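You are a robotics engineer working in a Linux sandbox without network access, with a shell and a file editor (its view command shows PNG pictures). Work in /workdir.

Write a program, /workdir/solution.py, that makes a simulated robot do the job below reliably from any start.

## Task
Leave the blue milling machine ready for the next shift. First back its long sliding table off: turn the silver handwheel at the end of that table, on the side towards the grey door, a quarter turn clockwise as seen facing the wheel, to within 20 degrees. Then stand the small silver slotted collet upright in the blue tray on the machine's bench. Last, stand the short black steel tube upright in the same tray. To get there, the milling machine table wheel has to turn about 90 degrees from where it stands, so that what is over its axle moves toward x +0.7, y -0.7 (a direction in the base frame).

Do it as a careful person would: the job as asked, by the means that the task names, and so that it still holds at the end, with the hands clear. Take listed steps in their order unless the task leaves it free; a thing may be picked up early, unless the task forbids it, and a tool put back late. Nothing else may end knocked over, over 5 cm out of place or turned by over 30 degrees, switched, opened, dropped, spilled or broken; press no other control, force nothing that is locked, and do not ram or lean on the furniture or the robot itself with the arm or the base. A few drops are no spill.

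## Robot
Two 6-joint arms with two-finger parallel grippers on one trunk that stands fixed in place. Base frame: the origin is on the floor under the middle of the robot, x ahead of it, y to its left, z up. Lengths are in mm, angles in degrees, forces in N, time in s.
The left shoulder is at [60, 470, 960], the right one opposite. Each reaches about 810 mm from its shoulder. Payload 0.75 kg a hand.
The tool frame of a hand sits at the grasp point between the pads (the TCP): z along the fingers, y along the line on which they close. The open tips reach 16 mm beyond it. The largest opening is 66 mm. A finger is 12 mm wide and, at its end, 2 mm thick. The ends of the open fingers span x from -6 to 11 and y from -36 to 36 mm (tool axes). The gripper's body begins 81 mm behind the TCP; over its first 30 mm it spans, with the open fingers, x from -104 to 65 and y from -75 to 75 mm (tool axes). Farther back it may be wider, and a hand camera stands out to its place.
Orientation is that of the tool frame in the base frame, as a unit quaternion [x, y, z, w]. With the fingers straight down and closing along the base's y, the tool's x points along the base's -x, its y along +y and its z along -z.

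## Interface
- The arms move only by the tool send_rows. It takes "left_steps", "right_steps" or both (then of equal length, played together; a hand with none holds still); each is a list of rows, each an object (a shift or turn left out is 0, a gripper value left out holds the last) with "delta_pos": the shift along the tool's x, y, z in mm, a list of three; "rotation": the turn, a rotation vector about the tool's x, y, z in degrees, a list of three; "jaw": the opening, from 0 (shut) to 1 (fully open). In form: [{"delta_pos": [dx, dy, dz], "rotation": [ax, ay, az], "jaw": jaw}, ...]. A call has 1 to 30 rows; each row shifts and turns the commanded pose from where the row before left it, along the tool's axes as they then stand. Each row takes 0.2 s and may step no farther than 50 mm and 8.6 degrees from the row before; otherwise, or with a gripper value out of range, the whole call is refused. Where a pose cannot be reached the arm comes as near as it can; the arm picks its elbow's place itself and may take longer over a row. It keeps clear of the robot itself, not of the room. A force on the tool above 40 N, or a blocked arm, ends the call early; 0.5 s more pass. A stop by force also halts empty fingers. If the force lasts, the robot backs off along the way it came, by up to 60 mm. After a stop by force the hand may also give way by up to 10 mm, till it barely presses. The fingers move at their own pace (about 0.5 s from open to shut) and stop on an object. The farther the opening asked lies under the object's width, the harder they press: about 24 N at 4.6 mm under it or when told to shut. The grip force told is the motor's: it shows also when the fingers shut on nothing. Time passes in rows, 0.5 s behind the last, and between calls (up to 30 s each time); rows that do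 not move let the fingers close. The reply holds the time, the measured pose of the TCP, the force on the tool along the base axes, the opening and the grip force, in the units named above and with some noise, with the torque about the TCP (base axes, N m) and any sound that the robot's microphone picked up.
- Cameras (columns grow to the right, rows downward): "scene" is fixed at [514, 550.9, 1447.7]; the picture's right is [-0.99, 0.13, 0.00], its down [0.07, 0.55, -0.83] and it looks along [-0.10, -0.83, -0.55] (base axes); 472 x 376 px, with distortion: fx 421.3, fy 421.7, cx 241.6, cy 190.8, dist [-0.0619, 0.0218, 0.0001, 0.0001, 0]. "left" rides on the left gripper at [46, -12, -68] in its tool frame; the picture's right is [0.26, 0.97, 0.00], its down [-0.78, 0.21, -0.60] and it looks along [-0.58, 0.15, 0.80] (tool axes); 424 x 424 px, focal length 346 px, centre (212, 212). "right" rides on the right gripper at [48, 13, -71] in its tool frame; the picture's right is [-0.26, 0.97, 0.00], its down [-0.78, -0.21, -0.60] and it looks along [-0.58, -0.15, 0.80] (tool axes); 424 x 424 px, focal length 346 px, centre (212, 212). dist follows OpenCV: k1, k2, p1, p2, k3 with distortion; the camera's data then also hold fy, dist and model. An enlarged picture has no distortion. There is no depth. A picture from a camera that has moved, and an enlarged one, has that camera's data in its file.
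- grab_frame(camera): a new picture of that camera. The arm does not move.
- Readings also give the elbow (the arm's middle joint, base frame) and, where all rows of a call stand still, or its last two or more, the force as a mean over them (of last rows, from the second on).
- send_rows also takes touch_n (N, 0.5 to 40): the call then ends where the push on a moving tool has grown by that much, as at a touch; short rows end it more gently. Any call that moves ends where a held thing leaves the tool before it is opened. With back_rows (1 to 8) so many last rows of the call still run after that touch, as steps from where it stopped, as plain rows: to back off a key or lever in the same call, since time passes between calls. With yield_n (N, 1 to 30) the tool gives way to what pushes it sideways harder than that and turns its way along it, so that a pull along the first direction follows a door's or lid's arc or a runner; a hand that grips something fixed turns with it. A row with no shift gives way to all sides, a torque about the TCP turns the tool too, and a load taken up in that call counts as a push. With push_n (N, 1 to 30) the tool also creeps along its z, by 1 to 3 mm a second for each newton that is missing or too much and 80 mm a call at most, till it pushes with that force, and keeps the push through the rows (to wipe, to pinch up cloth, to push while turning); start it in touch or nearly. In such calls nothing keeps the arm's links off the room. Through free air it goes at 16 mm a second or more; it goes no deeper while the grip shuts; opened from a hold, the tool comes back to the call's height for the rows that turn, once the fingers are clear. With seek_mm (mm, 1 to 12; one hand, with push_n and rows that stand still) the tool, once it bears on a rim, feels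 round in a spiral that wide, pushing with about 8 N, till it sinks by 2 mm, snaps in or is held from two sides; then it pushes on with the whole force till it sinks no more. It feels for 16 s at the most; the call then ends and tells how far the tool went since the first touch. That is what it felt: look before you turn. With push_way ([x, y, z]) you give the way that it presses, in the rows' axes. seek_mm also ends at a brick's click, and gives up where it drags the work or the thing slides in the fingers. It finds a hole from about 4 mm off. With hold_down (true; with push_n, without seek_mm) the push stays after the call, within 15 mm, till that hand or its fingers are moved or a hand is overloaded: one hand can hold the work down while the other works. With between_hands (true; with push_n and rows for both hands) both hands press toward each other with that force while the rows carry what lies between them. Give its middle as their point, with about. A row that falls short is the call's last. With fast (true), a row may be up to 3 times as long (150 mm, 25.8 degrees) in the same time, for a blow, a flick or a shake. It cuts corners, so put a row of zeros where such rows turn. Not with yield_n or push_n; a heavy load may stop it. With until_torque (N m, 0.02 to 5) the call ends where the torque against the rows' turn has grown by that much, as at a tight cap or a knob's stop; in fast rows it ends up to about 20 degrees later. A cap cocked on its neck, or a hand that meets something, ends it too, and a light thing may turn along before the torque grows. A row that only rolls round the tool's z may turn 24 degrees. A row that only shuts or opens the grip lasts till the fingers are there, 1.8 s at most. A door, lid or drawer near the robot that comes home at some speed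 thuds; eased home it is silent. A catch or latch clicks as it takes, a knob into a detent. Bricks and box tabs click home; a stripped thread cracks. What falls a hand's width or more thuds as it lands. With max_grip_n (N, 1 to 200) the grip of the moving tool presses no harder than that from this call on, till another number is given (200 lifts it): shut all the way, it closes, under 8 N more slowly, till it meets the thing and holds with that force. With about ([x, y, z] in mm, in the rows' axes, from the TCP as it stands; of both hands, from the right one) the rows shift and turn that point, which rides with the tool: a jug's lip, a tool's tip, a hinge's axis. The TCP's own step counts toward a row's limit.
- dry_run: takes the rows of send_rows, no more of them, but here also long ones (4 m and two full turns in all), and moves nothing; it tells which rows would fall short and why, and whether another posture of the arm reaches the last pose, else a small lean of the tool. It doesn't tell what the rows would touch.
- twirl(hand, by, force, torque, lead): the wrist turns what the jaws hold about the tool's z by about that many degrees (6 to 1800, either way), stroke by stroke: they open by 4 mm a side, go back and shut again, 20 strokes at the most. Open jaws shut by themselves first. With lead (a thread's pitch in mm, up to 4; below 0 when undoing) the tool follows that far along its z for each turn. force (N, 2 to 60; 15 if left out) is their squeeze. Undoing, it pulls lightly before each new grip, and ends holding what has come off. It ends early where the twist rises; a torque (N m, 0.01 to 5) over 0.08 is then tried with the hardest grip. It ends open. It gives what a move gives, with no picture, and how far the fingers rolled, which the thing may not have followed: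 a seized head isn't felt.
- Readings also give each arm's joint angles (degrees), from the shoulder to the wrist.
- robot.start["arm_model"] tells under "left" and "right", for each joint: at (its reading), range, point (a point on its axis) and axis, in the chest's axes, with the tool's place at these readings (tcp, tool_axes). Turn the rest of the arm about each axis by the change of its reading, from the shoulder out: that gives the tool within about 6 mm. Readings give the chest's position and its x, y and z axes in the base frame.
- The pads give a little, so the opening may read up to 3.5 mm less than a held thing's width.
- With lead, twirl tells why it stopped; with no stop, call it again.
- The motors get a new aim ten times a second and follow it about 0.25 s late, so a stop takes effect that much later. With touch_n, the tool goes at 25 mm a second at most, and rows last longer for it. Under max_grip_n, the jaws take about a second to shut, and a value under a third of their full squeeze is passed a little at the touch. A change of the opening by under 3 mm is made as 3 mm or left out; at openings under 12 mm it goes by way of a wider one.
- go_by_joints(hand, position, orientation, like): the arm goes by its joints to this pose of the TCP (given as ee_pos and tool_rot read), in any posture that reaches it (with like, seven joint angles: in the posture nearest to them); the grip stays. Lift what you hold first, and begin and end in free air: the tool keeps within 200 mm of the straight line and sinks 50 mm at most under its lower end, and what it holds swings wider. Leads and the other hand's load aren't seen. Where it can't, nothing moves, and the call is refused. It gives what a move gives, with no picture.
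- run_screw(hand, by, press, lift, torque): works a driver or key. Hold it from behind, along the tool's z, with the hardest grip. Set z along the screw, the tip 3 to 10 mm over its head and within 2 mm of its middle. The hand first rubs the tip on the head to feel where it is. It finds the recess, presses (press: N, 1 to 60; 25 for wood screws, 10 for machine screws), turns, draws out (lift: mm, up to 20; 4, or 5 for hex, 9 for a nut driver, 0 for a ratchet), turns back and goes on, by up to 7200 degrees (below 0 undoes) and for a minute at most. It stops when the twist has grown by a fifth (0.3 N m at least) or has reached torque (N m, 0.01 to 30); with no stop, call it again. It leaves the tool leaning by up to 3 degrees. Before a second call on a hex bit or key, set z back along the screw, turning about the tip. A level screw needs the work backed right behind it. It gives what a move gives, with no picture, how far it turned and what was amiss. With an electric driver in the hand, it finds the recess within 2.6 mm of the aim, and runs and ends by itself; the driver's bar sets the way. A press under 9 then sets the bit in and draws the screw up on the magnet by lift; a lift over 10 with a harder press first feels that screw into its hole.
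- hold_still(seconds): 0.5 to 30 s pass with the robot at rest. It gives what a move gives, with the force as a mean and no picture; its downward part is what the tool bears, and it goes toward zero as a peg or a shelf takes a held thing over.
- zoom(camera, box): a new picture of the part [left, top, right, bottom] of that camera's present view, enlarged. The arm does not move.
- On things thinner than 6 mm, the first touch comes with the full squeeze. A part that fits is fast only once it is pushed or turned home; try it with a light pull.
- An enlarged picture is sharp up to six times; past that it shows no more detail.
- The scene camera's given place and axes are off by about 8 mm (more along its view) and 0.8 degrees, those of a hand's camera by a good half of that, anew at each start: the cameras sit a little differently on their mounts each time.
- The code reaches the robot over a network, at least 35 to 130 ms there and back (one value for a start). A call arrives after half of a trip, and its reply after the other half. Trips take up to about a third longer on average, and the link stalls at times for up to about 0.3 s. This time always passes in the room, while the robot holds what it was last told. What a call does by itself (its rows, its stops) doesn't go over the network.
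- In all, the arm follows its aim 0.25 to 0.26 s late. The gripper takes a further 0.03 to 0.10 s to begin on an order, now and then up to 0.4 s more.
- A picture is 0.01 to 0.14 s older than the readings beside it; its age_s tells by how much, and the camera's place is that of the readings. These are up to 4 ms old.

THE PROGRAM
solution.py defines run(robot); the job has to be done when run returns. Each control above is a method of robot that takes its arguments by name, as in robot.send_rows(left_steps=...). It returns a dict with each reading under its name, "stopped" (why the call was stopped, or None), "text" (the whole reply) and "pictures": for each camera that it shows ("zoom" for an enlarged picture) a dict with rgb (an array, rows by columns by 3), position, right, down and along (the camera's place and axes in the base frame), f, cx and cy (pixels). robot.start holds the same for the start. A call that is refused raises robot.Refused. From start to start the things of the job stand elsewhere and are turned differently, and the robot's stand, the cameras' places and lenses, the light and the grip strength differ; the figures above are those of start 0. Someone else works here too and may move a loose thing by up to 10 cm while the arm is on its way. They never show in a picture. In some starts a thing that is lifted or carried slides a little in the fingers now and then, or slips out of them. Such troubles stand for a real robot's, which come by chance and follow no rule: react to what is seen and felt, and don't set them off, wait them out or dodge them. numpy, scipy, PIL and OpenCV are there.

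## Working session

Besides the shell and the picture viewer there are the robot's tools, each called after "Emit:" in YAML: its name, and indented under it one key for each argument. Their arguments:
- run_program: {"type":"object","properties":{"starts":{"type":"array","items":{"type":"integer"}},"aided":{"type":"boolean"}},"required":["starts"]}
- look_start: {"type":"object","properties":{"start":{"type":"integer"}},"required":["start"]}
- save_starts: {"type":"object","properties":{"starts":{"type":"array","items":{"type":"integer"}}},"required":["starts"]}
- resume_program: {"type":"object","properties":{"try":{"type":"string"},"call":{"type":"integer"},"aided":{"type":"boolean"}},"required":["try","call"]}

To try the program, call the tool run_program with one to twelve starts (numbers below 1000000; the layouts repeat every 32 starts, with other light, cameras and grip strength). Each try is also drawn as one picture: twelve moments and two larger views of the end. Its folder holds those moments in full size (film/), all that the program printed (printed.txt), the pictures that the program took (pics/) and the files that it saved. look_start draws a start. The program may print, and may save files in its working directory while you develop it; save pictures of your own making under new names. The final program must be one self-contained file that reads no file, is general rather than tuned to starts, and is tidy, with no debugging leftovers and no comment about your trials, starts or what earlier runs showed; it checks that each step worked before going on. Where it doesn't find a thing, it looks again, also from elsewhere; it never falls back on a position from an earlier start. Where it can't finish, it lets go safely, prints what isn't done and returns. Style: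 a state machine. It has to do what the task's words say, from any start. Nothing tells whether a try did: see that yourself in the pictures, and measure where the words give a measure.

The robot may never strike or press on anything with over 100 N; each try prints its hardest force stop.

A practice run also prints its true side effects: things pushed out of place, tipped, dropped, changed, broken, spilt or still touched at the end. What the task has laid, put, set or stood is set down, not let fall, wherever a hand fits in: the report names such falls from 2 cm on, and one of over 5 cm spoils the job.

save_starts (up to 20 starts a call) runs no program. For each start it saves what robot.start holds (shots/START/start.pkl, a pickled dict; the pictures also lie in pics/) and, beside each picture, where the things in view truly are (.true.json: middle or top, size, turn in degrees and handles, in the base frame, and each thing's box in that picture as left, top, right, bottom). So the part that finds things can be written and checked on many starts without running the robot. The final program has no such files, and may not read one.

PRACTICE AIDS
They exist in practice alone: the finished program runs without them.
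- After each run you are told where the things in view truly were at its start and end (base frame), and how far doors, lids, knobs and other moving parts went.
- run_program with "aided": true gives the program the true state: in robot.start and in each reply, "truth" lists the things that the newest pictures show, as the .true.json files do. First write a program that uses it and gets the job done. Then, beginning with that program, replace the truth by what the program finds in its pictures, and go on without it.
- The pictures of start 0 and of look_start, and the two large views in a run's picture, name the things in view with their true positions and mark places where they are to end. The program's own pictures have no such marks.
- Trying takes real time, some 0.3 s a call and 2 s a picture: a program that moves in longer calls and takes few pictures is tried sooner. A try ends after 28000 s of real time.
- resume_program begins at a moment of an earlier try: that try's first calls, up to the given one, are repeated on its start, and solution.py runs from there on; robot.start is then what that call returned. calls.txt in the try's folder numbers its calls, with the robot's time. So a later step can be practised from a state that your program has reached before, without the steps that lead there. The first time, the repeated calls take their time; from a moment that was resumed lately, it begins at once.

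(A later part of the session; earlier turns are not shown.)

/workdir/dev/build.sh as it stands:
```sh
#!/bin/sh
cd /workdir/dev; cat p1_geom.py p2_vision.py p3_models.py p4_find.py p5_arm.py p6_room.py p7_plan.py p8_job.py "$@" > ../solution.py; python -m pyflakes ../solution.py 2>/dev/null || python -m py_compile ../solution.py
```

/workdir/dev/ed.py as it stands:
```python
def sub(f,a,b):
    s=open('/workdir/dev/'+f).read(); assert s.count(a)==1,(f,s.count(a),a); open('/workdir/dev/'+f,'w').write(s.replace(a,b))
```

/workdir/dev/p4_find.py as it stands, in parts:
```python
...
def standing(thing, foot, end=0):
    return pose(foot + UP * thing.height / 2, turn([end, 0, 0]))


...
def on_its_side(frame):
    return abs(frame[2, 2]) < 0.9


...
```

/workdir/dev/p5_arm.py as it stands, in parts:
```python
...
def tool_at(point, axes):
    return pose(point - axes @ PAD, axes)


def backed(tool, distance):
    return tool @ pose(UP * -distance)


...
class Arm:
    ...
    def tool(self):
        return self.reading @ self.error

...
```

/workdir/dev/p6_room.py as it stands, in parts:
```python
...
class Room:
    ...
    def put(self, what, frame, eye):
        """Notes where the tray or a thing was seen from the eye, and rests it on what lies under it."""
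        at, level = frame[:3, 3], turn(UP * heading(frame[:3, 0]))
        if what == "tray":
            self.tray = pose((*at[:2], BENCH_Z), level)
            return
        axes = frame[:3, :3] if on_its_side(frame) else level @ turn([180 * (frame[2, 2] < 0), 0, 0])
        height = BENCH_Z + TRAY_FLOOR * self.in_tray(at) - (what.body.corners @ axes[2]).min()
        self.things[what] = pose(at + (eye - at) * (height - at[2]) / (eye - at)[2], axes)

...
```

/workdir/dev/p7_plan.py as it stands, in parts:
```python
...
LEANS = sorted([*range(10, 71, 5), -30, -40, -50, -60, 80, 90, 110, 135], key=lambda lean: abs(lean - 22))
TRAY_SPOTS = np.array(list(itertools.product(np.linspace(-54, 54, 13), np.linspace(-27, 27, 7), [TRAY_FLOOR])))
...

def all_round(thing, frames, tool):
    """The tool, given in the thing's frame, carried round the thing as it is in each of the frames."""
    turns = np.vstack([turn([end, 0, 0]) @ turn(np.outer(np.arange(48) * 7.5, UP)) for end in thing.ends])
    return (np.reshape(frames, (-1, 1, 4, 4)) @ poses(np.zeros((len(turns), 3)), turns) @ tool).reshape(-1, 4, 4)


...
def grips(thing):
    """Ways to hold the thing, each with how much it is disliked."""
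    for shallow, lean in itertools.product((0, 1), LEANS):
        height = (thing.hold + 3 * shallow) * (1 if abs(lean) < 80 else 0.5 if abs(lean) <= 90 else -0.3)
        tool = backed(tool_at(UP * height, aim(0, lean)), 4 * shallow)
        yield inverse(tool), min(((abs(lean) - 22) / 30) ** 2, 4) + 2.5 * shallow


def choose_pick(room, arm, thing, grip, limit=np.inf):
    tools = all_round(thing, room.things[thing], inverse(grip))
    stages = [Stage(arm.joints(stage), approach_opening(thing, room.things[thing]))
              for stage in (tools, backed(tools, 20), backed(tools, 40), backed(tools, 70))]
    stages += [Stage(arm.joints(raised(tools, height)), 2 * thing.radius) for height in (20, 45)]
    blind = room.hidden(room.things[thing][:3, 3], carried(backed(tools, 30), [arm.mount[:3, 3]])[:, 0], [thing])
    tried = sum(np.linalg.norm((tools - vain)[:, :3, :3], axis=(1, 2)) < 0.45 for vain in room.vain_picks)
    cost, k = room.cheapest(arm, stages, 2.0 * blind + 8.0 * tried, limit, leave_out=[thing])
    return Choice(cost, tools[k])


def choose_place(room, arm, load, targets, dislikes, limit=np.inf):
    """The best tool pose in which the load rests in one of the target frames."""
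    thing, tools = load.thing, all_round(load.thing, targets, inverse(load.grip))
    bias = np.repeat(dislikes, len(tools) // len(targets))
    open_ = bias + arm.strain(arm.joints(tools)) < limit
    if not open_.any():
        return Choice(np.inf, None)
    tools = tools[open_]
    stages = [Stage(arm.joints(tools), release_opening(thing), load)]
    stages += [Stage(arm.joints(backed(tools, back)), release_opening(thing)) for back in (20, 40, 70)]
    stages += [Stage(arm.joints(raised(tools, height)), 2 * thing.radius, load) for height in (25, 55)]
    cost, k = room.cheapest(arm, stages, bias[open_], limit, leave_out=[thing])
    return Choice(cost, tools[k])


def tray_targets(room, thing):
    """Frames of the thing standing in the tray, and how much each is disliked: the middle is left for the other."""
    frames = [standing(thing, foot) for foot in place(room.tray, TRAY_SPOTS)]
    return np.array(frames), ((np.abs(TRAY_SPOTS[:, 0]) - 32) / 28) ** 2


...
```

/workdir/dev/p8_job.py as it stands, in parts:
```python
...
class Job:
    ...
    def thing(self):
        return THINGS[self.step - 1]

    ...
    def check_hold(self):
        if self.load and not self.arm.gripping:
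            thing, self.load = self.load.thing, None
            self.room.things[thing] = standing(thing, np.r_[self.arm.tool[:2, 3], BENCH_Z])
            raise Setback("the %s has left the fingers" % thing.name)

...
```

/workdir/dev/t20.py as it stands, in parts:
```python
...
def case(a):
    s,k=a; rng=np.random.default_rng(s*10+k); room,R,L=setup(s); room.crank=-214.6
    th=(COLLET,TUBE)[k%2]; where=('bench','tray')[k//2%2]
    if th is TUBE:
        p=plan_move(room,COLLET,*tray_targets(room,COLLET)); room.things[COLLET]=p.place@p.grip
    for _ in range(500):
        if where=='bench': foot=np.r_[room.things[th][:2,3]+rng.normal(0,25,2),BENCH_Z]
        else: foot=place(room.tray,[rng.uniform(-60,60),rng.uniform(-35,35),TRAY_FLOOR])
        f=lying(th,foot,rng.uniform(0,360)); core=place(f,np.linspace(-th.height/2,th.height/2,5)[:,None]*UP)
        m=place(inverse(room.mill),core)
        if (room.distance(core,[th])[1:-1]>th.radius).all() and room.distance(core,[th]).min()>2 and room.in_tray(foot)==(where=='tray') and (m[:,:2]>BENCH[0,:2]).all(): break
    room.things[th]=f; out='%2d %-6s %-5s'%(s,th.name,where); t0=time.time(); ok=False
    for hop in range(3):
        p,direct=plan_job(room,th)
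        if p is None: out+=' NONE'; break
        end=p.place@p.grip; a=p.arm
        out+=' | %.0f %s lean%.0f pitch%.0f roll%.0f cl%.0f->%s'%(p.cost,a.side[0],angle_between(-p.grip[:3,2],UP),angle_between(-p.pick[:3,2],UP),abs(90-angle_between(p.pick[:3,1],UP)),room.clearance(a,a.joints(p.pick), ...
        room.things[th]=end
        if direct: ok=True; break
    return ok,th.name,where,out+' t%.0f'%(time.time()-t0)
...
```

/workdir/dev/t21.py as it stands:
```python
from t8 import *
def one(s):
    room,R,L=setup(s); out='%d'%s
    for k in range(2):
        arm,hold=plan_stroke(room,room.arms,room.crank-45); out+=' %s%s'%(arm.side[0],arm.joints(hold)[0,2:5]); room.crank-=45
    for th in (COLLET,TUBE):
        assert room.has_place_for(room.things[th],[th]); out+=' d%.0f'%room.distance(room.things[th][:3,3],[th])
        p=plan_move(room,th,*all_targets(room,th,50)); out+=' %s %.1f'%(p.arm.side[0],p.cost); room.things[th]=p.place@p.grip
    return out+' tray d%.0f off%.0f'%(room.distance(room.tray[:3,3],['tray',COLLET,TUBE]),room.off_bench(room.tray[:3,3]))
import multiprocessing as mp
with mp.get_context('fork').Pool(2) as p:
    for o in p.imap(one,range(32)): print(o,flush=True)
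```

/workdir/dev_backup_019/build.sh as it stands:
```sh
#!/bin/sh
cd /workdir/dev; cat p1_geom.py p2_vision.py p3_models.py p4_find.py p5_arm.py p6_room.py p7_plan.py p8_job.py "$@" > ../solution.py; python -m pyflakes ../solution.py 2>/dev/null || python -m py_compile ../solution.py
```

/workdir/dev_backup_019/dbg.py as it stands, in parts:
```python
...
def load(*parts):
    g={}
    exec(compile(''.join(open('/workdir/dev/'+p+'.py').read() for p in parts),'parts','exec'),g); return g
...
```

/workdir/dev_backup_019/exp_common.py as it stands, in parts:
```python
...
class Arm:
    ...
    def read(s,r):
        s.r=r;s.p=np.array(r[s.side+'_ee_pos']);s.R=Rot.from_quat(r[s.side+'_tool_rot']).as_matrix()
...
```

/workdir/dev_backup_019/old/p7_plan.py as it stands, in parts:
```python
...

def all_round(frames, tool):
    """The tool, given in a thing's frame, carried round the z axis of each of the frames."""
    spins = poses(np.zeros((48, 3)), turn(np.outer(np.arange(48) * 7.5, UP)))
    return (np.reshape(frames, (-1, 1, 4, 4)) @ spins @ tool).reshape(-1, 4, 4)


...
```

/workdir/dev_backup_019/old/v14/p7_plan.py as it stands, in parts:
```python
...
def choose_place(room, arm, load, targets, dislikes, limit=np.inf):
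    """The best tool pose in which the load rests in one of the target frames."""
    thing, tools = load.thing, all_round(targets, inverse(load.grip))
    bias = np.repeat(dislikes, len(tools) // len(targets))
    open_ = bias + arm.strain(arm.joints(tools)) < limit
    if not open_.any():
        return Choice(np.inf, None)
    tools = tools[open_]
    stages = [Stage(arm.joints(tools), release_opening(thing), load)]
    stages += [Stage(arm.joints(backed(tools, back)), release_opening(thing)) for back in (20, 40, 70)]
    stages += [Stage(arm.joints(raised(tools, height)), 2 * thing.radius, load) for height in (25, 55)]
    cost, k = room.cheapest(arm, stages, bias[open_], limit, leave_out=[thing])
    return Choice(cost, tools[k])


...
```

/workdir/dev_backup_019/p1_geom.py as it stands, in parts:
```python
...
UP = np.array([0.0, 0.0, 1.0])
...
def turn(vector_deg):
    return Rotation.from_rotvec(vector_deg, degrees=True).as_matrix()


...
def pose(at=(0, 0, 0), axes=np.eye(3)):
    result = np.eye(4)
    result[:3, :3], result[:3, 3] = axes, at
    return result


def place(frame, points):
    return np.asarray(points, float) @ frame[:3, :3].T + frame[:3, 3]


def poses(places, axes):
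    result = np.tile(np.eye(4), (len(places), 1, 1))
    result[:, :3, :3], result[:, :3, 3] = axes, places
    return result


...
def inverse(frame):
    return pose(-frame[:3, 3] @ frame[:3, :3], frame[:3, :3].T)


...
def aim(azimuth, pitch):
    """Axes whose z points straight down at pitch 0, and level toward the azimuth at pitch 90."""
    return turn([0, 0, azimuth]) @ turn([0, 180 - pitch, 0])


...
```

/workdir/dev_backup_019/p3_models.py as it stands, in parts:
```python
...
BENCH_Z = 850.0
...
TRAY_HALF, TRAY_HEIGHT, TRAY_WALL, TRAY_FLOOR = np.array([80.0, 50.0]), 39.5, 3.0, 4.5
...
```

```bash
cd /workdir/dev; python - <<'EOF'
from ed import sub
sub('p7_plan.py','''def all_round(thing, frames, tool):
    """The tool, given in the thing's frame, carried round the thing as it is in each of the frames."""
    turns = np.vstack([turn([end, 0, 0]) @ turn(np.outer(np.arange(48) * 7.5, UP)) for end in thing.ends])
    return (np.reshape(frames, (-1, 1, 4, 4)) @ poses(np.zeros((len(turns), 3)), turns) @ tool).reshape(-1, 4, 4)
''','''def all_round(frames, tool):
    """The tool, given in a thing's frame, carried round the thing as it is in each of the frames."""
    turns = poses(np.zeros((48, 3)), turn(np.outer(np.arange(48) * 7.5, UP)))
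    return (np.reshape(frames, (-1, 1, 4, 4)) @ turns @ tool).reshape(-1, 4, 4)
''')
sub('p7_plan.py','''    for shallow, lean in itertools.product((0, 1), LEANS):''','''    for end, shallow, lean in itertools.product(thing.ends, (0, 1), LEANS):''')
sub('p7_plan.py','''        tool = backed(tool_at(UP * height, aim(0, lean)), 4 * shallow)''','''        tool = pose(axes=turn([end, 0, 0])) @ backed(tool_at(UP * height, aim(0, lean)), 4 * shallow)''')
sub('p7_plan.py','all_round(thing, room.things[thing], inverse(grip))','all_round(room.things[thing], inverse(grip))')
sub('p7_plan.py','all_round(load.thing, targets, inverse(load.grip))','all_round(targets, inverse(load.grip))')
sub('p7_plan.py','''    """Frames of the thing standing in the tray, and how much each is disliked: the middle is left for the other."""
    frames = [standing(thing, foot) for foot in place(room.tray, TRAY_SPOTS)]
    return np.array(frames), ((np.abs(TRAY_SPOTS[:, 0]) - 32) / 28) ** 2
''','''    """Frames of the thing standing in the tray, and how much each is disliked.

    The middle is left for the other thing, and the end that was up is to be up again.
    """
    frames = [standing(thing, foot, end) for end in thing.ends for foot in place(room.tray, TRAY_SPOTS)]
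    dislikes = [20 * bool(end) + ((abs(x) - 32) / 28) ** 2 for end in thing.ends for x in TRAY_SPOTS[:, 0]]
    return np.array(frames), np.array(dislikes)
''')
sub('p6_room.py','''        height = BENCH_Z + TRAY_FLOOR''','''        if on_its_side(frame) and len(what.ends) > 1 and what in self.things:
            last = self.things[what]
            top = last[:3, 2] if on_its_side(last) else at - last[:3, 3]        # it falls away from its foot
            axes = axes @ turn([180 * (top @ axes[:, 2] < 0), 0, 0])
        height = BENCH_Z + TRAY_FLOOR''')
sub('p8_job.py','''            thing, self.load = self.load.thing, None
            self.room.things[thing] = standing(thing, np.r_[self.arm.tool[:2, 3], BENCH_Z])
''','''            thing, frame, self.load = self.load.thing, self.arm.tool @ self.load.grip, None
            self.room.things[thing] = pose((*frame[:2, 3], BENCH_Z + thing.height / 2), frame[:3, :3])
''')
s=open('t20.py').read()
s=s.replace("'TRAY' if direct else","('TRAY' if end[2,2]>0 else 'FLIPPED') if direct else").replace('for k in range(2)','for k in (1,5)')
open('t20.py','w').write(s)
EOF
time python t20.py; python t21.py | cut -d' ' -f1,6- | awk '{printf "%s | ", $0} NR%2==0{print ""}' | sed 's/r\[[^]]*\]//g; s/ tray[^|]*//g'
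```

```text
 0 tube   bench | 19 l lean60 pitch33 roll15 cl1->TRAY t1
 0 tube   bench | 14 l lean50 pitch40 roll0 cl3->stand | 1 r lean30 pitch30 roll0 cl30->TRAY t3
 1 tube   bench | 26 r lean145 pitch55 roll0 cl3->FLIPPED t8
 1 tube   bench | 5 r lean30 pitch60 roll0 cl5->TRAY t1
 2 tube   bench | 11 r lean60 pitch30 roll0 cl6->TRAY t4
 2 tube   bench | 24 l lean65 pitch33 roll22 cl-2->stand | 8 r lean60 pitch60 roll0 cl32->TRAY t6
 3 tube   bench | 8 r lean60 pitch30 roll0 cl6->TRAY t2
 3 tube   bench | 13 r lean60 pitch33 roll15 cl1->TRAY t5
 4 tube   bench | 24 r lean70 pitch30 roll22 cl-2->TRAY t4
 4 tube   bench | 6 r lean40 pitch50 roll0 cl4->TRAY t2
 5 tube   bench | 4 r lean30 pitch60 roll0 cl5->TRAY t2
 5 tube   bench | 4 r lean35 pitch56 roll15 cl7->TRAY t2
 6 tube   bench | 4 r lean25 pitch65 roll0 cl6->TRAY t1
 6 tube   bench | 11 r lean55 pitch38 roll15 cl1->TRAY t5
 7 tube   bench | 12 r lean60 pitch30 roll0 cl2->TRAY t5
 7 tube   bench | 8 r lean60 pitch30 roll0 cl6->TRAY t2
 8 tube   bench | 8 r lean50 pitch40 roll0 cl3->TRAY t3
 8 tube   bench | 5 r lean40 pitch50 roll0 cl4->TRAY t2
 9 tube   bench | 16 r lean50 pitch45 roll22 cl-2->TRAY t2
 9 tube   bench | 25 r lean140 pitch50 roll0 cl4->FLIPPED t4
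10 tube   bench | 5 r lean40 pitch50 roll0 cl4->TRAY t1
10 tube   bench | 12 l lean35 pitch55 roll0 cl5->stand | 1 r lean30 pitch30 roll0 cl30->TRAY t4
11 tube   bench | 5 r lean35 pitch55 roll0 cl5->TRAY t1
11 tube   bench | 5 r lean35 pitch55 roll0 cl5->TRAY t1
12 tube   bench | 5 r lean40 pitch50 roll0 cl4->TRAY t1
12 tube   bench | 4 r lean45 pitch45 roll7 cl7->TRAY t1
13 tube   bench | 5 r lean40 pitch50 roll0 cl4->TRAY t1
13 tube   bench | 16 r lean60 pitch37 roll22 cl-2->TRAY t5
14 tube   bench | 6 r lean40 pitch50 roll0 cl4->TRAY t1
14 tube   bench | 7 r lean45 pitch45 roll0 cl4->TRAY t2
15 tube   bench | 5 r lean40 pitch50 roll0 cl4->TRAY t1
15 tube   bench | 15 l lean50 pitch40 roll0 cl3->stand | 1 r lean20 pitch20 roll0 cl30->TRAY t3
16 tube   bench | 23 l lean65 pitch33 roll22 cl-2->stand | 2 r lean40 pitch40 roll0 cl30->TRAY t4
16 tube   bench | 5 r lean40 pitch50 roll0 cl4->TRAY t1
17 tube   bench | 19 l lean70 pitch30 roll22 cl5->stand | 3 r lean35 pitch35 roll0 cl30->TRAY t6
17 tube   bench | 18 l lean60 pitch33 roll15 cl3->stand | 3 r lean35 pitch35 roll0 cl30->TRAY t5
18 tube   bench | 35 r lean130 pitch42 roll15 cl-2->FLIPPED t5
18 tube   bench | 8 r lean50 pitch41 roll7 cl3->TRAY t2
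19 tube   bench | 23 l lean60 pitch37 roll22 cl-2->stand | 3 r lean45 pitch45 roll0 cl30->TRAY t4
19 tube   bench | 6 r lean45 pitch45 roll0 cl4->TRAY t2
20 tube   bench | 5 r lean40 pitch50 roll0 cl4->TRAY t2
20 tube   bench | 8 r lean50 pitch40 roll0 cl3->TRAY t5
21 tube   bench | 15 r lean70 pitch25 roll15 cl1->TRAY t7
21 tube   bench | 14 r lean65 pitch29 roll15 cl1->TRAY t7
22 tube   bench NONE t0
22 tube   bench NONE t0
23 tube   bench | 6 r lean40 pitch50 roll0 cl4->TRAY t2
23 tube   bench | 6 r lean40 pitch50 roll0 cl4->TRAY t2
24 tube   bench | 6 r lean40 pitch50 roll0 cl4->TRAY t1
24 tube   bench | 24 l lean70 pitch21 roll7 cl3->stand | 3 r lean35 pitch35 roll0 cl30->TRAY t7
25 tube   bench | 26 r lean140 pitch50 roll0 cl4->FLIPPED t6
25 tube   bench | 5 r lean40 pitch50 roll0 cl4->TRAY t1
26 tube   bench | 5 r lean45 pitch45 roll0 cl4->TRAY t1
26 tube   bench | 5 r lean40 pitch50 roll0 cl4->TRAY t1
27 tube   bench | 18 r lean40 pitch54 roll22 cl-3->TRAY t1
27 tube   bench | 25 r lean140 pitch50 roll0 cl4->FLIPPED t3
28 tube   bench | 13 l lean45 pitch45 roll0 cl4->stand | 2 r lean40 pitch40 roll0 cl30->TRAY t3
28 tube   bench | 50 l lean110 pitch20 roll0 cl6->lie | 7 r lean50 pitch40 roll0 cl3->TRAY t2
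29 tube   bench | 12 r lean40 pitch52 roll15 cl0->TRAY t4
29 tube   bench | 27 r lean140 pitch50 roll0 cl4->FLIPPED t6
30 tube   bench | 13 r lean65 pitch26 roll7 cl4->TRAY t4
30 tube   bench | 16 r lean60 pitch37 roll22 cl-2->TRAY t3
31 tube   bench | 9 r lean60 pitch30 roll0 cl6->TRAY t4
31 tube   bench | 5 r lean45 pitch45 roll0 cl4->TRAY t2
[(('tube', 'bench', False), 2), (('tube', 'bench', True), 62)]
0 49.]  d56 r 4.2 d78 r 1.0| 1 17.]  d38 r 1.8 d34 r 0.9| 
2 17.]  d54 r 5.4 d77 r 8.2| 3 17.]  d128 r 2.4 d41 r 2.2| 
4 32.]  d148 r 1.9 d29 r 2.9| 5 47.]  d129 r 1.8 d19 r 1.6| 
6 49.]  d37 r 4.9 d55 r 0.9| 7 49.]  d79 r 1.8 d40 r 1.0| 
8 17.]  d23 r 2.5 d102 r 2.3| 9 17.]  d95 r 2.2 d32 r 2.2| 
10 49.]  d86 r 1.8 d100 r 1.3| 11 26.]  d64 r 2.3 d100 r 1.6| 
12 32.]  d119 r 1.7 d55 r 0.8| 13 49.]  d119 r 1.8 d46 r 0.9| 
14 49.]  d85 r 2.7 d97 r 2.3| 15 49.]  d123 r 1.7 d33 r 1.6| 
16 17.]  d76 r 2.9 d76 r 2.3| 17 34. -27.  28.] d154 r 2.0 d32 r 3.4| 
18 17.]  d72 r 2.6 d33 r 2.9| 19 49.]  d64 r 2.9 d161 r 2.7| 
20 42.]  d39 r 2.0 d50 r 1.8| 21 47.]  d29 r 1.8 d104 r 0.7| 
22 50.]  d68 r 5.1 d21 r 15.1| 23 17.]  d122 r 2.6 d45 r 2.7| 
24 17.]  d51 r 2.6 d67 r 2.6| 25 26.]  d50 r 2.1 d45 r 1.3| 
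26 32.]  d61 r 1.8 d66 r 1.1| 27 49.]  d126 r 2.6 d55 r 2.3| 
28 49.]  d116 r 2.4 d75 r 2.7| 29 49.]  d110 r 2.3 d24 r 1.8| 
30 17.]  d156 r 11.5 d19 r 7.0| 31 32.]  d45 r 1.7 d129 r 0.7| 
real	2m27.009s
user	4m19.576s
sys	0m30.231s
```

```bash
cd /workdir/dev; ./build.sh log.py
```

```text
(no output)
```

Emit:
run_program:
  starts: [98,108,109,110,111,112,113,114,115,116,117,118]

```text
start 98: the program ran to its end; ended at 245 s after 130 calls; force stops 4, the hardest at 40 N; side effects: none; picture: runs/023_start98/film.png
truly, at the start (base frame, mm): milling machine table wheel middle [807.0, -152.0, 1046.0], turned to -0.0 degrees (shut -7200.0, open 7200.0); collet middle [381.0, -126.0, 867.0], turned 51.0 degrees; out tray top [674.0, -76.0, 854.0], turned 32.0 degrees; steel spacer middle [447.0, -103.0, 880.0], turned -137.0 degrees
truly, at the end (base frame, mm): milling machine table wheel middle [806.0, -152.0, 1053.0], turned to 90.5 degrees (shut -7200.0, open 7200.0); collet middle [656.0, -91.0, 871.0], turned 98.0 degrees; out tray top [674.0, -76.0, 854.0], turned 32.0 degrees; steel spacer middle [627.0, -94.0, 884.0], turned -109.0 degrees
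truly, parts that move: milling machine table wheel turns from -7200 (shut) to 7200 (open) degrees: -0 at the start, -0.2 to 90.5 on the way, 90.5 at the end; milling machine cross wheel turns from -2400 (shut) to 4800 (open) degrees: -0 at the start, -0.1 to -0 on the way, -0.1 at the end; milling machine table slides from -60 (shut) to 60 (open) mm: -0 at the start, -0 to 0.8 on the way, 0.8 at the end; milling machine vice jaw slides from -1 (shut) to 46 (open) mm: -0 at the start, -0 to -0 on the way, -0 at the end; mill drawer unit chucks drawer slides from 0 (shut) to 257 (open) mm: 0 at the start, 0 to 0 on the way, 0 at the end; mill drawer unit parallels drawer slides from 0 (shut) to 257 (open) mm: 0 at the start, 0 to 0 on the way, 0 at the end; milling machine saddle slides from -20 (shut) to 40 (open) mm: -0 at the start, -0 to -0 on the way, -0 at the end
  stop: 86.8 stopped in row 5 (right hand): the force on the tool passed its limit  [ 25.  33.  42. -62.  15. -25.]
READ_WHEEL: the crank is not where it was
  stop: 115.5 stopped in row 4 (right hand): the force on the tool passed its limit  [ 26.  28.  25. -42.  30. -46.]
  stop: 118.6 stopped in row 3 (right hand): the force on the tool passed its limit  [ 26.  28.  25. -42.  29. -46.]
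  stop: 122.8 stopped in row 3 (right hand): the force on the tool passed its limit  [ 25.  28.  25. -44.  24. -46.]
Done: the wheel is turned by 93 degrees, and the collet and the tube stand in the tray.
end: setbacks 1 cpu 42 {'tube': array([633., -90., 884.]), 'collet': array([663., -81., 872.])}

start 108: the program ran to its end; ended at 197 s after 107 calls; force stops 0; side effects: none; picture: runs/023_start108/film.png
truly, at the start (base frame, mm): milling machine table wheel middle [757.0, -202.0, 1046.0], turned to -0.0 degrees (shut -7200.0, open 7200.0); collet middle [315.0, -191.0, 867.0], turned -13.0 degrees; out tray top [512.0, -175.0, 855.0], turned -61.0 degrees; steel spacer middle [262.0, -67.0, 880.0], turned 34.0 degrees; aluminium block middle [420.0, 530.0, 870.0], turned -80.0 degrees; aluminium block middle [480.0, 440.0, 870.0], turned -10.0 degrees; swarf curl middle [467.0, 520.0, 854.0], turned -7.0 degrees; steel block middle [530.0, 560.0, 870.0], turned -85.0 degrees; dispatch tray middle [512.0, -175.0, 871.0], turned -61.0 degrees; swarf curl middle [640.0, 440.0, 855.0], turned -15.0 degrees; swarf curl middle [736.0, 488.0, 855.0], turned -20.0 degrees
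truly, at the end (base frame, mm): milling machine table wheel middle [757.0, -203.0, 1053.0], turned to 94.2 degrees (shut -7200.0, open 7200.0); collet middle [529.0, -196.0, 873.0], turned -13.0 degrees; out tray top [512.0, -175.0, 855.0], turned -61.0 degrees; steel spacer middle [500.0, -149.0, 885.0], turned 80.0 degrees; chip brush middle [307.0, 500.0, 854.0], turned -86.0 degrees; aluminium block middle [420.0, 530.0, 870.0], turned -80.0 degrees; aluminium block middle [480.0, 440.0, 870.0], turned -10.0 degrees; steel block middle [530.0, 560.0, 870.0], turned -85.0 degrees; dispatch tray middle [512.0, -175.0, 871.0], turned -61.0 degrees; swarf curl middle [640.0, 440.0, 855.0], turned -15.0 degrees
truly, parts that move: milling machine table wheel turns from -7200 (shut) to 7200 (open) degrees: -0 at the start, -0.9 to 94.2 on the way, 94.2 at the end; milling machine cross wheel turns from -2400 (shut) to 4800 (open) degrees: -0 at the start, -0 to -0 on the way, -0 at the end; milling machine table slides from -60 (shut) to 60 (open) mm: -0 at the start, -0 to 0.8 on the way, 0.8 at the end; milling machine vice jaw slides from -1 (shut) to 46 (open) mm: -0 at the start, -0 to -0 on the way, -0 at the end; mill drawer unit chucks drawer slides from 0 (shut) to 257 (open) mm: 0 at the start, 0 to 0 on the way, 0 at the end; mill drawer unit parallels drawer slides from 0 (shut) to 257 (open) mm: 0 at the start, 0 to 0 on the way, 0 at the end; milling machine saddle slides from -20 (shut) to 40 (open) mm: -0 at the start, -0 to -0 on the way, -0 at the end
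Done: the wheel is turned by 96 degrees, and the collet and the tube stand in the tray.
end: setbacks 0 cpu 41 {'tube': array([ 499., -141.,  884.]), 'collet': array([ 521., -188.,  872.])}

start 109: the program ran to its end; ended at 188 s after 110 calls; force stops 0; side effects: none; picture: runs/023_start109/film.png
truly, at the start (base frame, mm): milling machine table wheel middle [676.0, -395.0, 1046.0], turned to -0.0 degrees (shut -7200.0, open 7200.0); collet middle [332.0, -65.0, 867.0], turned -125.0 degrees; out tray top [542.0, -230.0, 855.0], turned 166.0 degrees; steel spacer middle [465.0, -41.0, 880.0], turned -177.0 degrees; dispatch tray middle [542.0, -230.0, 871.0], turned 166.0 degrees
truly, at the end (base frame, mm): milling machine table wheel middle [675.0, -395.0, 1053.0], turned to 90.5 degrees (shut -7200.0, open 7200.0); collet middle [516.0, -221.0, 872.0], turned -90.0 degrees; out tray top [542.0, -230.0, 855.0], turned 166.0 degrees; steel spacer middle [575.0, -235.0, 885.0], turned 148.0 degrees; dispatch tray middle [542.0, -230.0, 871.0], turned 166.0 degrees
truly, parts that move: milling machine table wheel turns from -7200 (shut) to 7200 (open) degrees: -0 at the start, -0.5 to 90.6 on the way, 90.5 at the end; milling machine table slides from -60 (shut) to 60 (open) mm: -0 at the start, -0 to 0.8 on the way, 0.8 at the end; milling machine vice jaw slides from -1 (shut) to 46 (open) mm: -0 at the start, -0 to -0 on the way, -0 at the end; mill drawer unit chucks drawer slides from 0 (shut) to 257 (open) mm: 0 at the start, 0 to 0 on the way, 0 at the end; mill drawer unit parallels drawer slides from 0 (shut) to 257 (open) mm: 0 at the start, 0 to 0 on the way, 0 at the end; milling machine saddle slides from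 -20 (shut) to 40 (open) mm: -0 at the start, -0 to -0 on the way, -0 at the end
Done: the wheel is turned by 93 degrees, and the collet and the tube stand in the tray.
end: setbacks 0 cpu 39 {'tube': array([ 581., -235.,  884.]), 'collet': array([ 526., -220.,  871.])}

start 110: the program ran to its end; ended at 196 s after 110 calls; force stops 0; side effects: none; picture: runs/023_start110/film.png
truly, at the start (base frame, mm): milling machine table wheel middle [747.0, -325.0, 1046.0], turned to -0.0 degrees (shut -7200.0, open 7200.0); collet middle [493.0, -28.0, 867.0], turned -150.0 degrees; out tray top [643.0, -150.0, 855.0], turned -85.0 degrees; steel spacer middle [466.0, 69.0, 880.0], turned 116.0 degrees; dispatch tray middle [644.0, -150.0, 871.0], turned -85.0 degrees
truly, at the end (base frame, mm): milling machine table wheel middle [745.0, -325.0, 1053.0], turned to 91.8 degrees (shut -7200.0, open 7200.0); collet middle [647.0, -172.0, 872.0], turned 159.0 degrees; out tray top [644.0, -150.0, 855.0], turned -85.0 degrees; steel spacer middle [634.0, -118.0, 885.0], turned 73.0 degrees
truly, parts that move: milling machine table wheel turns from -7200 (shut) to 7200 (open) degrees: -0 at the start, -0.1 to 91.8 on the way, 91.8 at the end; milling machine table slides from -60 (shut) to 60 (open) mm: -0 at the start, -0 to 0.8 on the way, 0.8 at the end; milling machine vice jaw slides from -1 (shut) to 46 (open) mm: 0 at the start, 0 to 0 on the way, 0 at the end; mill drawer unit chucks drawer slides from 0 (shut) to 257 (open) mm: 0 at the start, 0 to 0 on the way, 0 at the end; mill drawer unit parallels drawer slides from 0 (shut) to 257 (open) mm: 0 at the start, 0 to 0 on the way, 0 at the end; milling machine saddle slides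 from -20 (shut) to 40 (open) mm: -0 at the start, -0 to -0 on the way, -0 at the end
READ_WHEEL: the crank is not where it was
Done: the wheel is turned by 93 degrees, and the collet and the tube stand in the tray.
end: setbacks 1 cpu 40 {'tube': array([ 638., -127.,  884.]), 'collet': array([ 652., -180.,  872.])}

start 111: the program ran to its end; ended at 182 s after 107 calls; force stops 0; side effects: none; picture: runs/023_start111/film.png
truly, at the start (base frame, mm): milling machine table wheel middle [676.0, -395.0, 1046.0], turned to -0.0 degrees (shut -7200.0, open 7200.0); collet middle [376.0, -85.0, 867.0], turned 127.0 degrees; out tray top [523.0, -227.0, 855.0], turned -51.0 degrees; steel spacer middle [447.0, 48.0, 880.0], turned 131.0 degrees; dispatch tray middle [523.0, -227.0, 871.0], turned -51.0 degrees
truly, at the end (base frame, mm): milling machine table wheel middle [675.0, -395.0, 1053.0], turned to 92.4 degrees (shut -7200.0, open 7200.0); collet middle [509.0, -200.0, 872.0], turned 111.0 degrees; out tray top [523.0, -227.0, 855.0], turned -51.0 degrees; steel spacer middle [546.0, -244.0, 885.0], turned 159.0 degrees; dispatch tray middle [524.0, -226.0, 871.0], turned -51.0 degrees
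truly, parts that move: milling machine table wheel turns from -7200 (shut) to 7200 (open) degrees: -0 at the start, -0.6 to 92.4 on the way, 92.4 at the end; milling machine table slides from -60 (shut) to 60 (open) mm: -0 at the start, -0 to 0.8 on the way, 0.8 at the end; mill drawer unit chucks drawer slides from 0 (shut) to 257 (open) mm: 0 at the start, 0 to 0 on the way, 0 at the end; mill drawer unit parallels drawer slides from 0 (shut) to 257 (open) mm: 0 at the start, 0 to 0 on the way, 0 at the end
Done: the wheel is turned by 94 degrees, and the collet and the tube stand in the tray.
end: setbacks 0 cpu 39 {'tube': array([ 539., -238.,  884.]), 'collet': array([ 503., -195.,  871.])}

start 112: the program ran to its end; ended at 226 s after 125 calls; force stops 0; side effects: none; picture: runs/023_start112/film.png
truly, at the start (base frame, mm): milling machine table wheel middle [807.0, -152.0, 1046.0], turned to -0.0 degrees (shut -7200.0, open 7200.0); collet middle [323.0, -48.0, 867.0], turned -64.0 degrees; out tray top [632.0, -114.0, 855.0], turned -70.0 degrees; steel spacer middle [416.0, -89.0, 880.0], turned -107.0 degrees; dispatch tray middle [632.0, -114.0, 871.0], turned -70.0 degrees
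truly, at the end (base frame, mm): milling machine table wheel middle [806.0, -152.0, 1053.0], turned to 91.7 degrees (shut -7200.0, open 7200.0); collet middle [644.0, -137.0, 872.0], turned -59.0 degrees; out tray top [632.0, -114.0, 855.0], turned -70.0 degrees; steel spacer middle [608.0, -99.0, 885.0], turned -83.0 degrees
truly, parts that move: milling machine table wheel turns from -7200 (shut) to 7200 (open) degrees: -0 at the start, -0 to 96.6 on the way, 91.7 at the end; milling machine cross wheel turns from -2400 (shut) to 4800 (open) degrees: -0 at the start, -0.1 to -0 on the way, -0.1 at the end; milling machine table slides from -60 (shut) to 60 (open) mm: -0 at the start, -0 to 0.8 on the way, 0.8 at the end; milling machine vice jaw slides from -1 (shut) to 46 (open) mm: 0 at the start, 0 to 0 on the way, 0 at the end; mill drawer unit chucks drawer slides from 0 (shut) to 257 (open) mm: 0 at the start, 0 to 0 on the way, 0 at the end; mill drawer unit parallels drawer slides from 0 (shut) to 257 (open) mm: 0 at the start, 0 to 0 on the way, 0 at the end; milling machine saddle slides from -20 (shut) to 40 (open) mm: -0 at the start, -0 to -0 on the way, -0 at the end
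Done: the wheel is turned by 95 degrees, and the collet and the tube stand in the tray.
end: setbacks 0 cpu 42 {'tube': array([623., -95., 884.]), 'collet': array([ 651., -144.,  872.])}

start 113: the program ran to its end; ended at 204 s after 115 calls; force stops 8, the hardest at 40 N; side effects: none; picture: runs/023_start113/film.png
truly, at the start (base frame, mm): milling machine table wheel middle [807.0, -202.0, 1046.0], turned to -0.0 degrees (shut -7200.0, open 7200.0); collet middle [355.0, -201.0, 867.0], turned 71.0 degrees; out tray top [581.0, -130.0, 854.0], turned 24.0 degrees; steel spacer middle [323.0, 29.0, 880.0], turned 64.0 degrees; aluminium block middle [470.0, 530.0, 870.0], turned -80.0 degrees; chip brush middle [357.0, 500.0, 854.0], turned -86.0 degrees; aluminium block middle [530.0, 440.0, 870.0], turned -10.0 degrees; swarf curl middle [517.0, 520.0, 854.0], turned -7.0 degrees; steel block middle [580.0, 560.0, 870.0], turned -85.0 degrees; swarf curl middle [690.0, 440.0, 855.0], turned -15.0 degrees; dispatch tray middle [581.0, -130.0, 870.0], turned 24.0 degrees
truly, at the end (base frame, mm): milling machine table wheel middle [806.0, -203.0, 1053.0], turned to 90.1 degrees (shut -7200.0, open 7200.0); collet middle [552.0, -141.0, 871.0], turned 32.0 degrees; out tray top [581.0, -130.0, 854.0], turned 24.0 degrees; steel spacer middle [610.0, -126.0, 884.0], turned 84.0 degrees; chip brush middle [357.0, 500.0, 854.0], turned -86.0 degrees; aluminium block middle [470.0, 530.0, 870.0], turned -80.0 degrees; aluminium block middle [530.0, 440.0, 870.0], turned -10.0 degrees; steel block middle [580.0, 560.0, 870.0], turned -85.0 degrees
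truly, parts that move: milling machine table wheel turns from -7200 (shut) to 7200 (open) degrees: -0 at the start, -0.1 to 90.1 on the way, 90.1 at the end; milling machine table slides from -60 (shut) to 60 (open) mm: -0 at the start, -0 to 0.8 on the way, 0.8 at the end; milling machine vice jaw slides from -1 (shut) to 46 (open) mm: -0 at the start, -0 to -0 on the way, -0 at the end; mill drawer unit chucks drawer slides from 0 (shut) to 257 (open) mm: 0 at the start, 0 to 0 on the way, 0 at the end; milling machine saddle slides from -20 (shut) to 40 (open) mm: -0 at the start, -0 to -0 on the way, -0 at the end; mill drawer unit parallels drawer slides from 0 (shut) to 257 (open) mm: 0 at the start, 0 to 0 on the way, 0 at the end
  stop: 40.1 stopped in row 4 (right hand): the force on the tool passed its limit  [ 15.  30.  27.   3.  33. -80.]
  stop: 41.4 stopped in row 4 (right hand): the force on the tool passed its limit  [ 15.  30.  27.   3.  33. -80.]
  stop: 44.0 stopped in row 2 (right hand): the force on the tool passed its limit  [ 15.  30.  26.   3.  34. -80.]
  stop: 45.1 stopped in row 3 (right hand): the force on the tool passed its limit  [ 15.  30.  26.   3.  34. -80.]
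  stop: 46.6 stopped in row 4 (right hand): the force on the tool passed its limit  [ 15.  30.  27.   3.  34. -80.]
  stop: 47.9 stopped in row 4 (right hand): the force on the tool passed its limit  [ 15.  30.  27.   3.  34. -80.]
  stop: 49.7 stopped in row 5 (right hand): the force on the tool passed its limit  [ 15.  30.  24.   3.  35. -80.]
  stop: 53.4 stopped in row 2 (right hand): the force on the tool passed its limit  [ 15.  32.  27.   3.  34. -79.]
Done: the wheel is turned by 89 degrees, and the collet and the tube stand in the tray.
end: setbacks 0 cpu 37 {'tube': array([ 603., -139.,  884.]), 'collet': array([ 548., -156.,  872.])}

start 114: the program ran to its end; ended at 203 s after 112 calls; force stops 0; side effects: none; picture: runs/023_start114/film.png
truly, at the start (base frame, mm): milling machine table wheel middle [807.0, -152.0, 1046.0], turned to -0.0 degrees (shut -7200.0, open 7200.0); collet middle [308.0, -37.0, 867.0], turned -48.0 degrees; out tray top [624.0, -104.0, 855.0], turned -146.0 degrees; steel spacer middle [303.0, 82.0, 880.0], turned -2.0 degrees; dispatch tray middle [624.0, -104.0, 871.0], turned -146.0 degrees
truly, at the end (base frame, mm): milling machine table wheel middle [807.0, -152.0, 1053.0], turned to 92.9 degrees (shut -7200.0, open 7200.0); collet middle [599.0, -121.0, 872.0], turned -99.0 degrees; out tray top [624.0, -104.0, 855.0], turned -146.0 degrees; steel spacer middle [644.0, -90.0, 885.0], turned -47.0 degrees
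truly, parts that move: milling machine table wheel turns from -7200 (shut) to 7200 (open) degrees: -0 at the start, -0.1 to 92.9 on the way, 92.9 at the end; milling machine cross wheel turns from -2400 (shut) to 4800 (open) degrees: -0 at the start, -0 to -0 on the way, -0 at the end; milling machine table slides from -60 (shut) to 60 (open) mm: -0 at the start, -0 to 0.8 on the way, 0.8 at the end; milling machine vice jaw slides from -1 (shut) to 46 (open) mm: -0 at the start, -0 to -0 on the way, -0 at the end; mill drawer unit chucks drawer slides from 0 (shut) to 257 (open) mm: 0 at the start, 0 to 0 on the way, 0 at the end; mill drawer unit parallels drawer slides from 0 (shut) to 257 (open) mm: 0 at the start, 0 to 0 on the way, 0 at the end; milling machine saddle slides from -20 (shut) to 40 (open) mm: -0 at the start, -0 to -0 on the way, -0 at the end
Done: the wheel is turned by 93 degrees, and the collet and the tube stand in the tray.
end: setbacks 0 cpu 39 {'tube': array([649., -85., 884.]), 'collet': array([ 604., -116.,  872.])}

start 115: the program ran to its end; ended at 195 s after 114 calls; force stops 0; side effects: none; picture: runs/023_start115/film.png
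truly, at the start (base frame, mm): milling machine table wheel middle [747.0, -325.0, 1046.0], turned to -0.0 degrees (shut -7200.0, open 7200.0); collet middle [499.0, -37.0, 867.0], turned 116.0 degrees; out tray top [673.0, -185.0, 855.0], turned -139.0 degrees; steel spacer middle [424.0, -10.0, 880.0], turned 3.0 degrees; dispatch tray middle [673.0, -185.0, 871.0], turned -139.0 degrees
truly, at the end (base frame, mm): milling machine table wheel middle [745.0, -324.0, 1052.0], turned to 89.7 degrees (shut -7200.0, open 7200.0); collet middle [650.0, -203.0, 872.0], turned 84.0 degrees; out tray top [673.0, -185.0, 855.0], turned -139.0 degrees; steel spacer middle [693.0, -168.0, 885.0], turned 31.0 degrees
truly, parts that move: milling machine table wheel turns from -7200 (shut) to 7200 (open) degrees: -0 at the start, -0.2 to 89.7 on the way, 89.7 at the end; milling machine table slides from -60 (shut) to 60 (open) mm: -0 at the start, -0 to 0.7 on the way, 0.7 at the end; milling machine vice jaw slides from -1 (shut) to 46 (open) mm: -0 at the start, -0 to -0 on the way, -0 at the end; mill drawer unit chucks drawer slides from 0 (shut) to 257 (open) mm: 0 at the start, 0 to 0 on the way, 0 at the end; mill drawer unit parallels drawer slides from 0 (shut) to 257 (open) mm: 0 at the start, 0 to 0 on the way, 0 at the end; milling machine saddle slides from -20 (shut) to 40 (open) mm: -0 at the start, -0 to -0 on the way, -0 at the end; milling machine cross wheel turns from -2400 (shut) to 4800 (open) degrees: -0 at the start, -0 to -0 on the way, -0 at the end
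SET_DOWN: the tube has slid in the fingers
Done: the wheel is turned by 89 degrees, and the collet and the tube stand in the tray.
end: setbacks 1 cpu 41 {'tube': array([ 695., -165.,  884.]), 'collet': array([ 651., -202.,  871.])}

start 116: the program ran to its end; ended at 206 s after 113 calls; force stops 0; side effects: none; picture: runs/023_start116/film.png
truly, at the start (base frame, mm): milling machine table wheel middle [605.0, -537.0, 1046.0], turned to -0.0 degrees (shut -7200.0, open 7200.0); collet middle [346.0, -158.0, 867.0], turned 20.0 degrees; out tray top [525.0, -365.0, 854.0], turned -149.0 degrees; steel spacer middle [392.0, -189.0, 880.0], turned -80.0 degrees; dispatch tray middle [525.0, -365.0, 870.0], turned -149.0 degrees
truly, at the end (base frame, mm): milling machine table wheel middle [604.0, -536.0, 1052.0], turned to 87.6 degrees (shut -7200.0, open 7200.0); collet middle [495.0, -383.0, 871.0], turned 75.0 degrees; out tray top [525.0, -365.0, 854.0], turned -149.0 degrees; steel spacer middle [543.0, -353.0, 884.0], turned -22.0 degrees; dispatch tray middle [525.0, -365.0, 870.0], turned -149.0 degrees
truly, parts that move: milling machine table wheel turns from -7200 (shut) to 7200 (open) degrees: -0 at the start, -1 to 95.6 on the way, 87.6 at the end; milling machine cross wheel turns from -2400 (shut) to 4800 (open) degrees: -0 at the start, -0 to -0 on the way, -0 at the end; milling machine table slides from -60 (shut) to 60 (open) mm: -0 at the start, -0 to 0.8 on the way, 0.7 at the end; milling machine vice jaw slides from -1 (shut) to 46 (open) mm: 0 at the start, 0 to 0 on the way, -0 at the end; mill drawer unit chucks drawer slides from 0 (shut) to 257 (open) mm: 0 at the start, 0 to 0 on the way, 0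 at the end; mill drawer unit parallels drawer slides from 0 (shut) to 257 (open) mm: 0 at the start, 0 to 0 on the way, 0 at the end; milling machine saddle slides from -20 (shut) to 40 (open) mm: -0 at the start, -0 to -0 on the way, -0 at the end
Done: the wheel is turned by 91 degrees, and the collet and the tube stand in the tray.
end: setbacks 0 cpu 46 {'tube': array([ 544., -351.,  884.]), 'collet': array([ 497., -379.,  872.])}

start 117: the program ran to its end; ended at 182 s after 106 calls; force stops 0; side effects: none; picture: runs/023_start117/film.png
truly, at the start (base frame, mm): milling machine table wheel middle [676.0, -466.0, 1046.0], turned to -0.0 degrees (shut -7200.0, open 7200.0); collet middle [479.0, -113.0, 867.0], turned -91.0 degrees; out tray top [504.0, -256.0, 855.0], turned 143.0 degrees; steel spacer middle [385.0, -68.0, 880.0], turned 104.0 degrees; dispatch tray middle [504.0, -256.0, 871.0], turned 143.0 degrees
truly, at the end (base frame, mm): milling machine table wheel middle [675.0, -466.0, 1053.0], turned to 96.0 degrees (shut -7200.0, open 7200.0); collet middle [485.0, -241.0, 872.0], turned -66.0 degrees; out tray top [505.0, -255.0, 855.0], turned 143.0 degrees; steel spacer middle [542.0, -272.0, 885.0], turned 65.0 degrees; dispatch tray middle [505.0, -255.0, 871.0], turned 143.0 degrees
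truly, parts that move: milling machine table wheel turns from -7200 (shut) to 7200 (open) degrees: -0 at the start, -0 to 96 on the way, 96 at the end; milling machine table slides from -60 (shut) to 60 (open) mm: -0 at the start, -0 to 0.8 on the way, 0.8 at the end; mill drawer unit chucks drawer slides from 0 (shut) to 257 (open) mm: 0 at the start, 0 to 0 on the way, 0 at the end; mill drawer unit parallels drawer slides from 0 (shut) to 257 (open) mm: 0 at the start, 0 to 0 on the way, 0 at the end; milling machine saddle slides from -20 (shut) to 40 (open) mm: -0 at the start, -0 to -0 on the way, -0 at the end
Done: the wheel is turned by 94 degrees, and the collet and the tube stand in the tray.
end: setbacks 0 cpu 39 {'tube': array([ 532., -273.,  884.]), 'collet': array([ 477., -240.,  871.])}

start 118: the program ran to its end; ended at 204 s after 120 calls; force stops 1, the hardest at 40 N; side effects: none; picture: runs/023_start118/film.png
truly, at the start (base frame, mm): milling machine table wheel middle [747.0, -325.0, 1046.0], turned to -0.0 degrees (shut -7200.0, open 7200.0); collet middle [477.0, 115.0, 867.0], turned -94.0 degrees; out tray top [690.0, -191.0, 854.0], turned -73.0 degrees; steel spacer middle [636.0, -18.0, 880.0], turned -77.0 degrees; dispatch tray middle [690.0, -191.0, 870.0], turned -73.0 degrees
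truly, at the end (base frame, mm): milling machine table wheel middle [745.0, -325.0, 1053.0], turned to 94.6 degrees (shut -7200.0, open 7200.0); collet middle [708.0, -160.0, 871.0], turned -127.0 degrees; out tray top [690.0, -191.0, 854.0], turned -73.0 degrees; steel spacer middle [702.0, -214.0, 884.0], turned -108.0 degrees
truly, parts that move: milling machine table wheel turns from -7200 (shut) to 7200 (open) degrees: -0 at the start, -0.2 to 94.6 on the way, 94.6 at the end; milling machine table slides from -60 (shut) to 60 (open) mm: -0 at the start, -0 to 0.8 on the way, 0.8 at the end; milling machine vice jaw slides from -1 (shut) to 46 (open) mm: -0 at the start, -0 to -0 on the way, -0 at the end; mill drawer unit chucks drawer slides from 0 (shut) to 257 (open) mm: 0 at the start, 0 to 0 on the way, 0 at the end; mill drawer unit parallels drawer slides from 0 (shut) to 257 (open) mm: 0 at the start, 0 to 0 on the way, 0 at the end; milling machine spindle turns from 0 (shut) to 360 (open) degrees: 0 at the start, 0 to 0 on the way, 0 at the end; milling machine saddle slides from -20 (shut) to 40 (open) mm: -0 at the start, -0 to -0 on the way, -0 at the end; milling machine cross wheel turns from -2400 (shut) to 4800 (open) degrees: -0 at the start, -0 to -0 on the way, -0 at the end
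  stop: 168.7 stopped in row 2 (right hand): the force on the tool passed its limit  [ 40.  24.  27. -20.  42.  27.]
Done: the wheel is turned by 95 degrees, and the collet and the tube stand in the tray.
end: setbacks 0 cpu 40 {'tube': array([ 700., -217.,  884.]), 'collet': array([ 701., -161.,  871.])}
```

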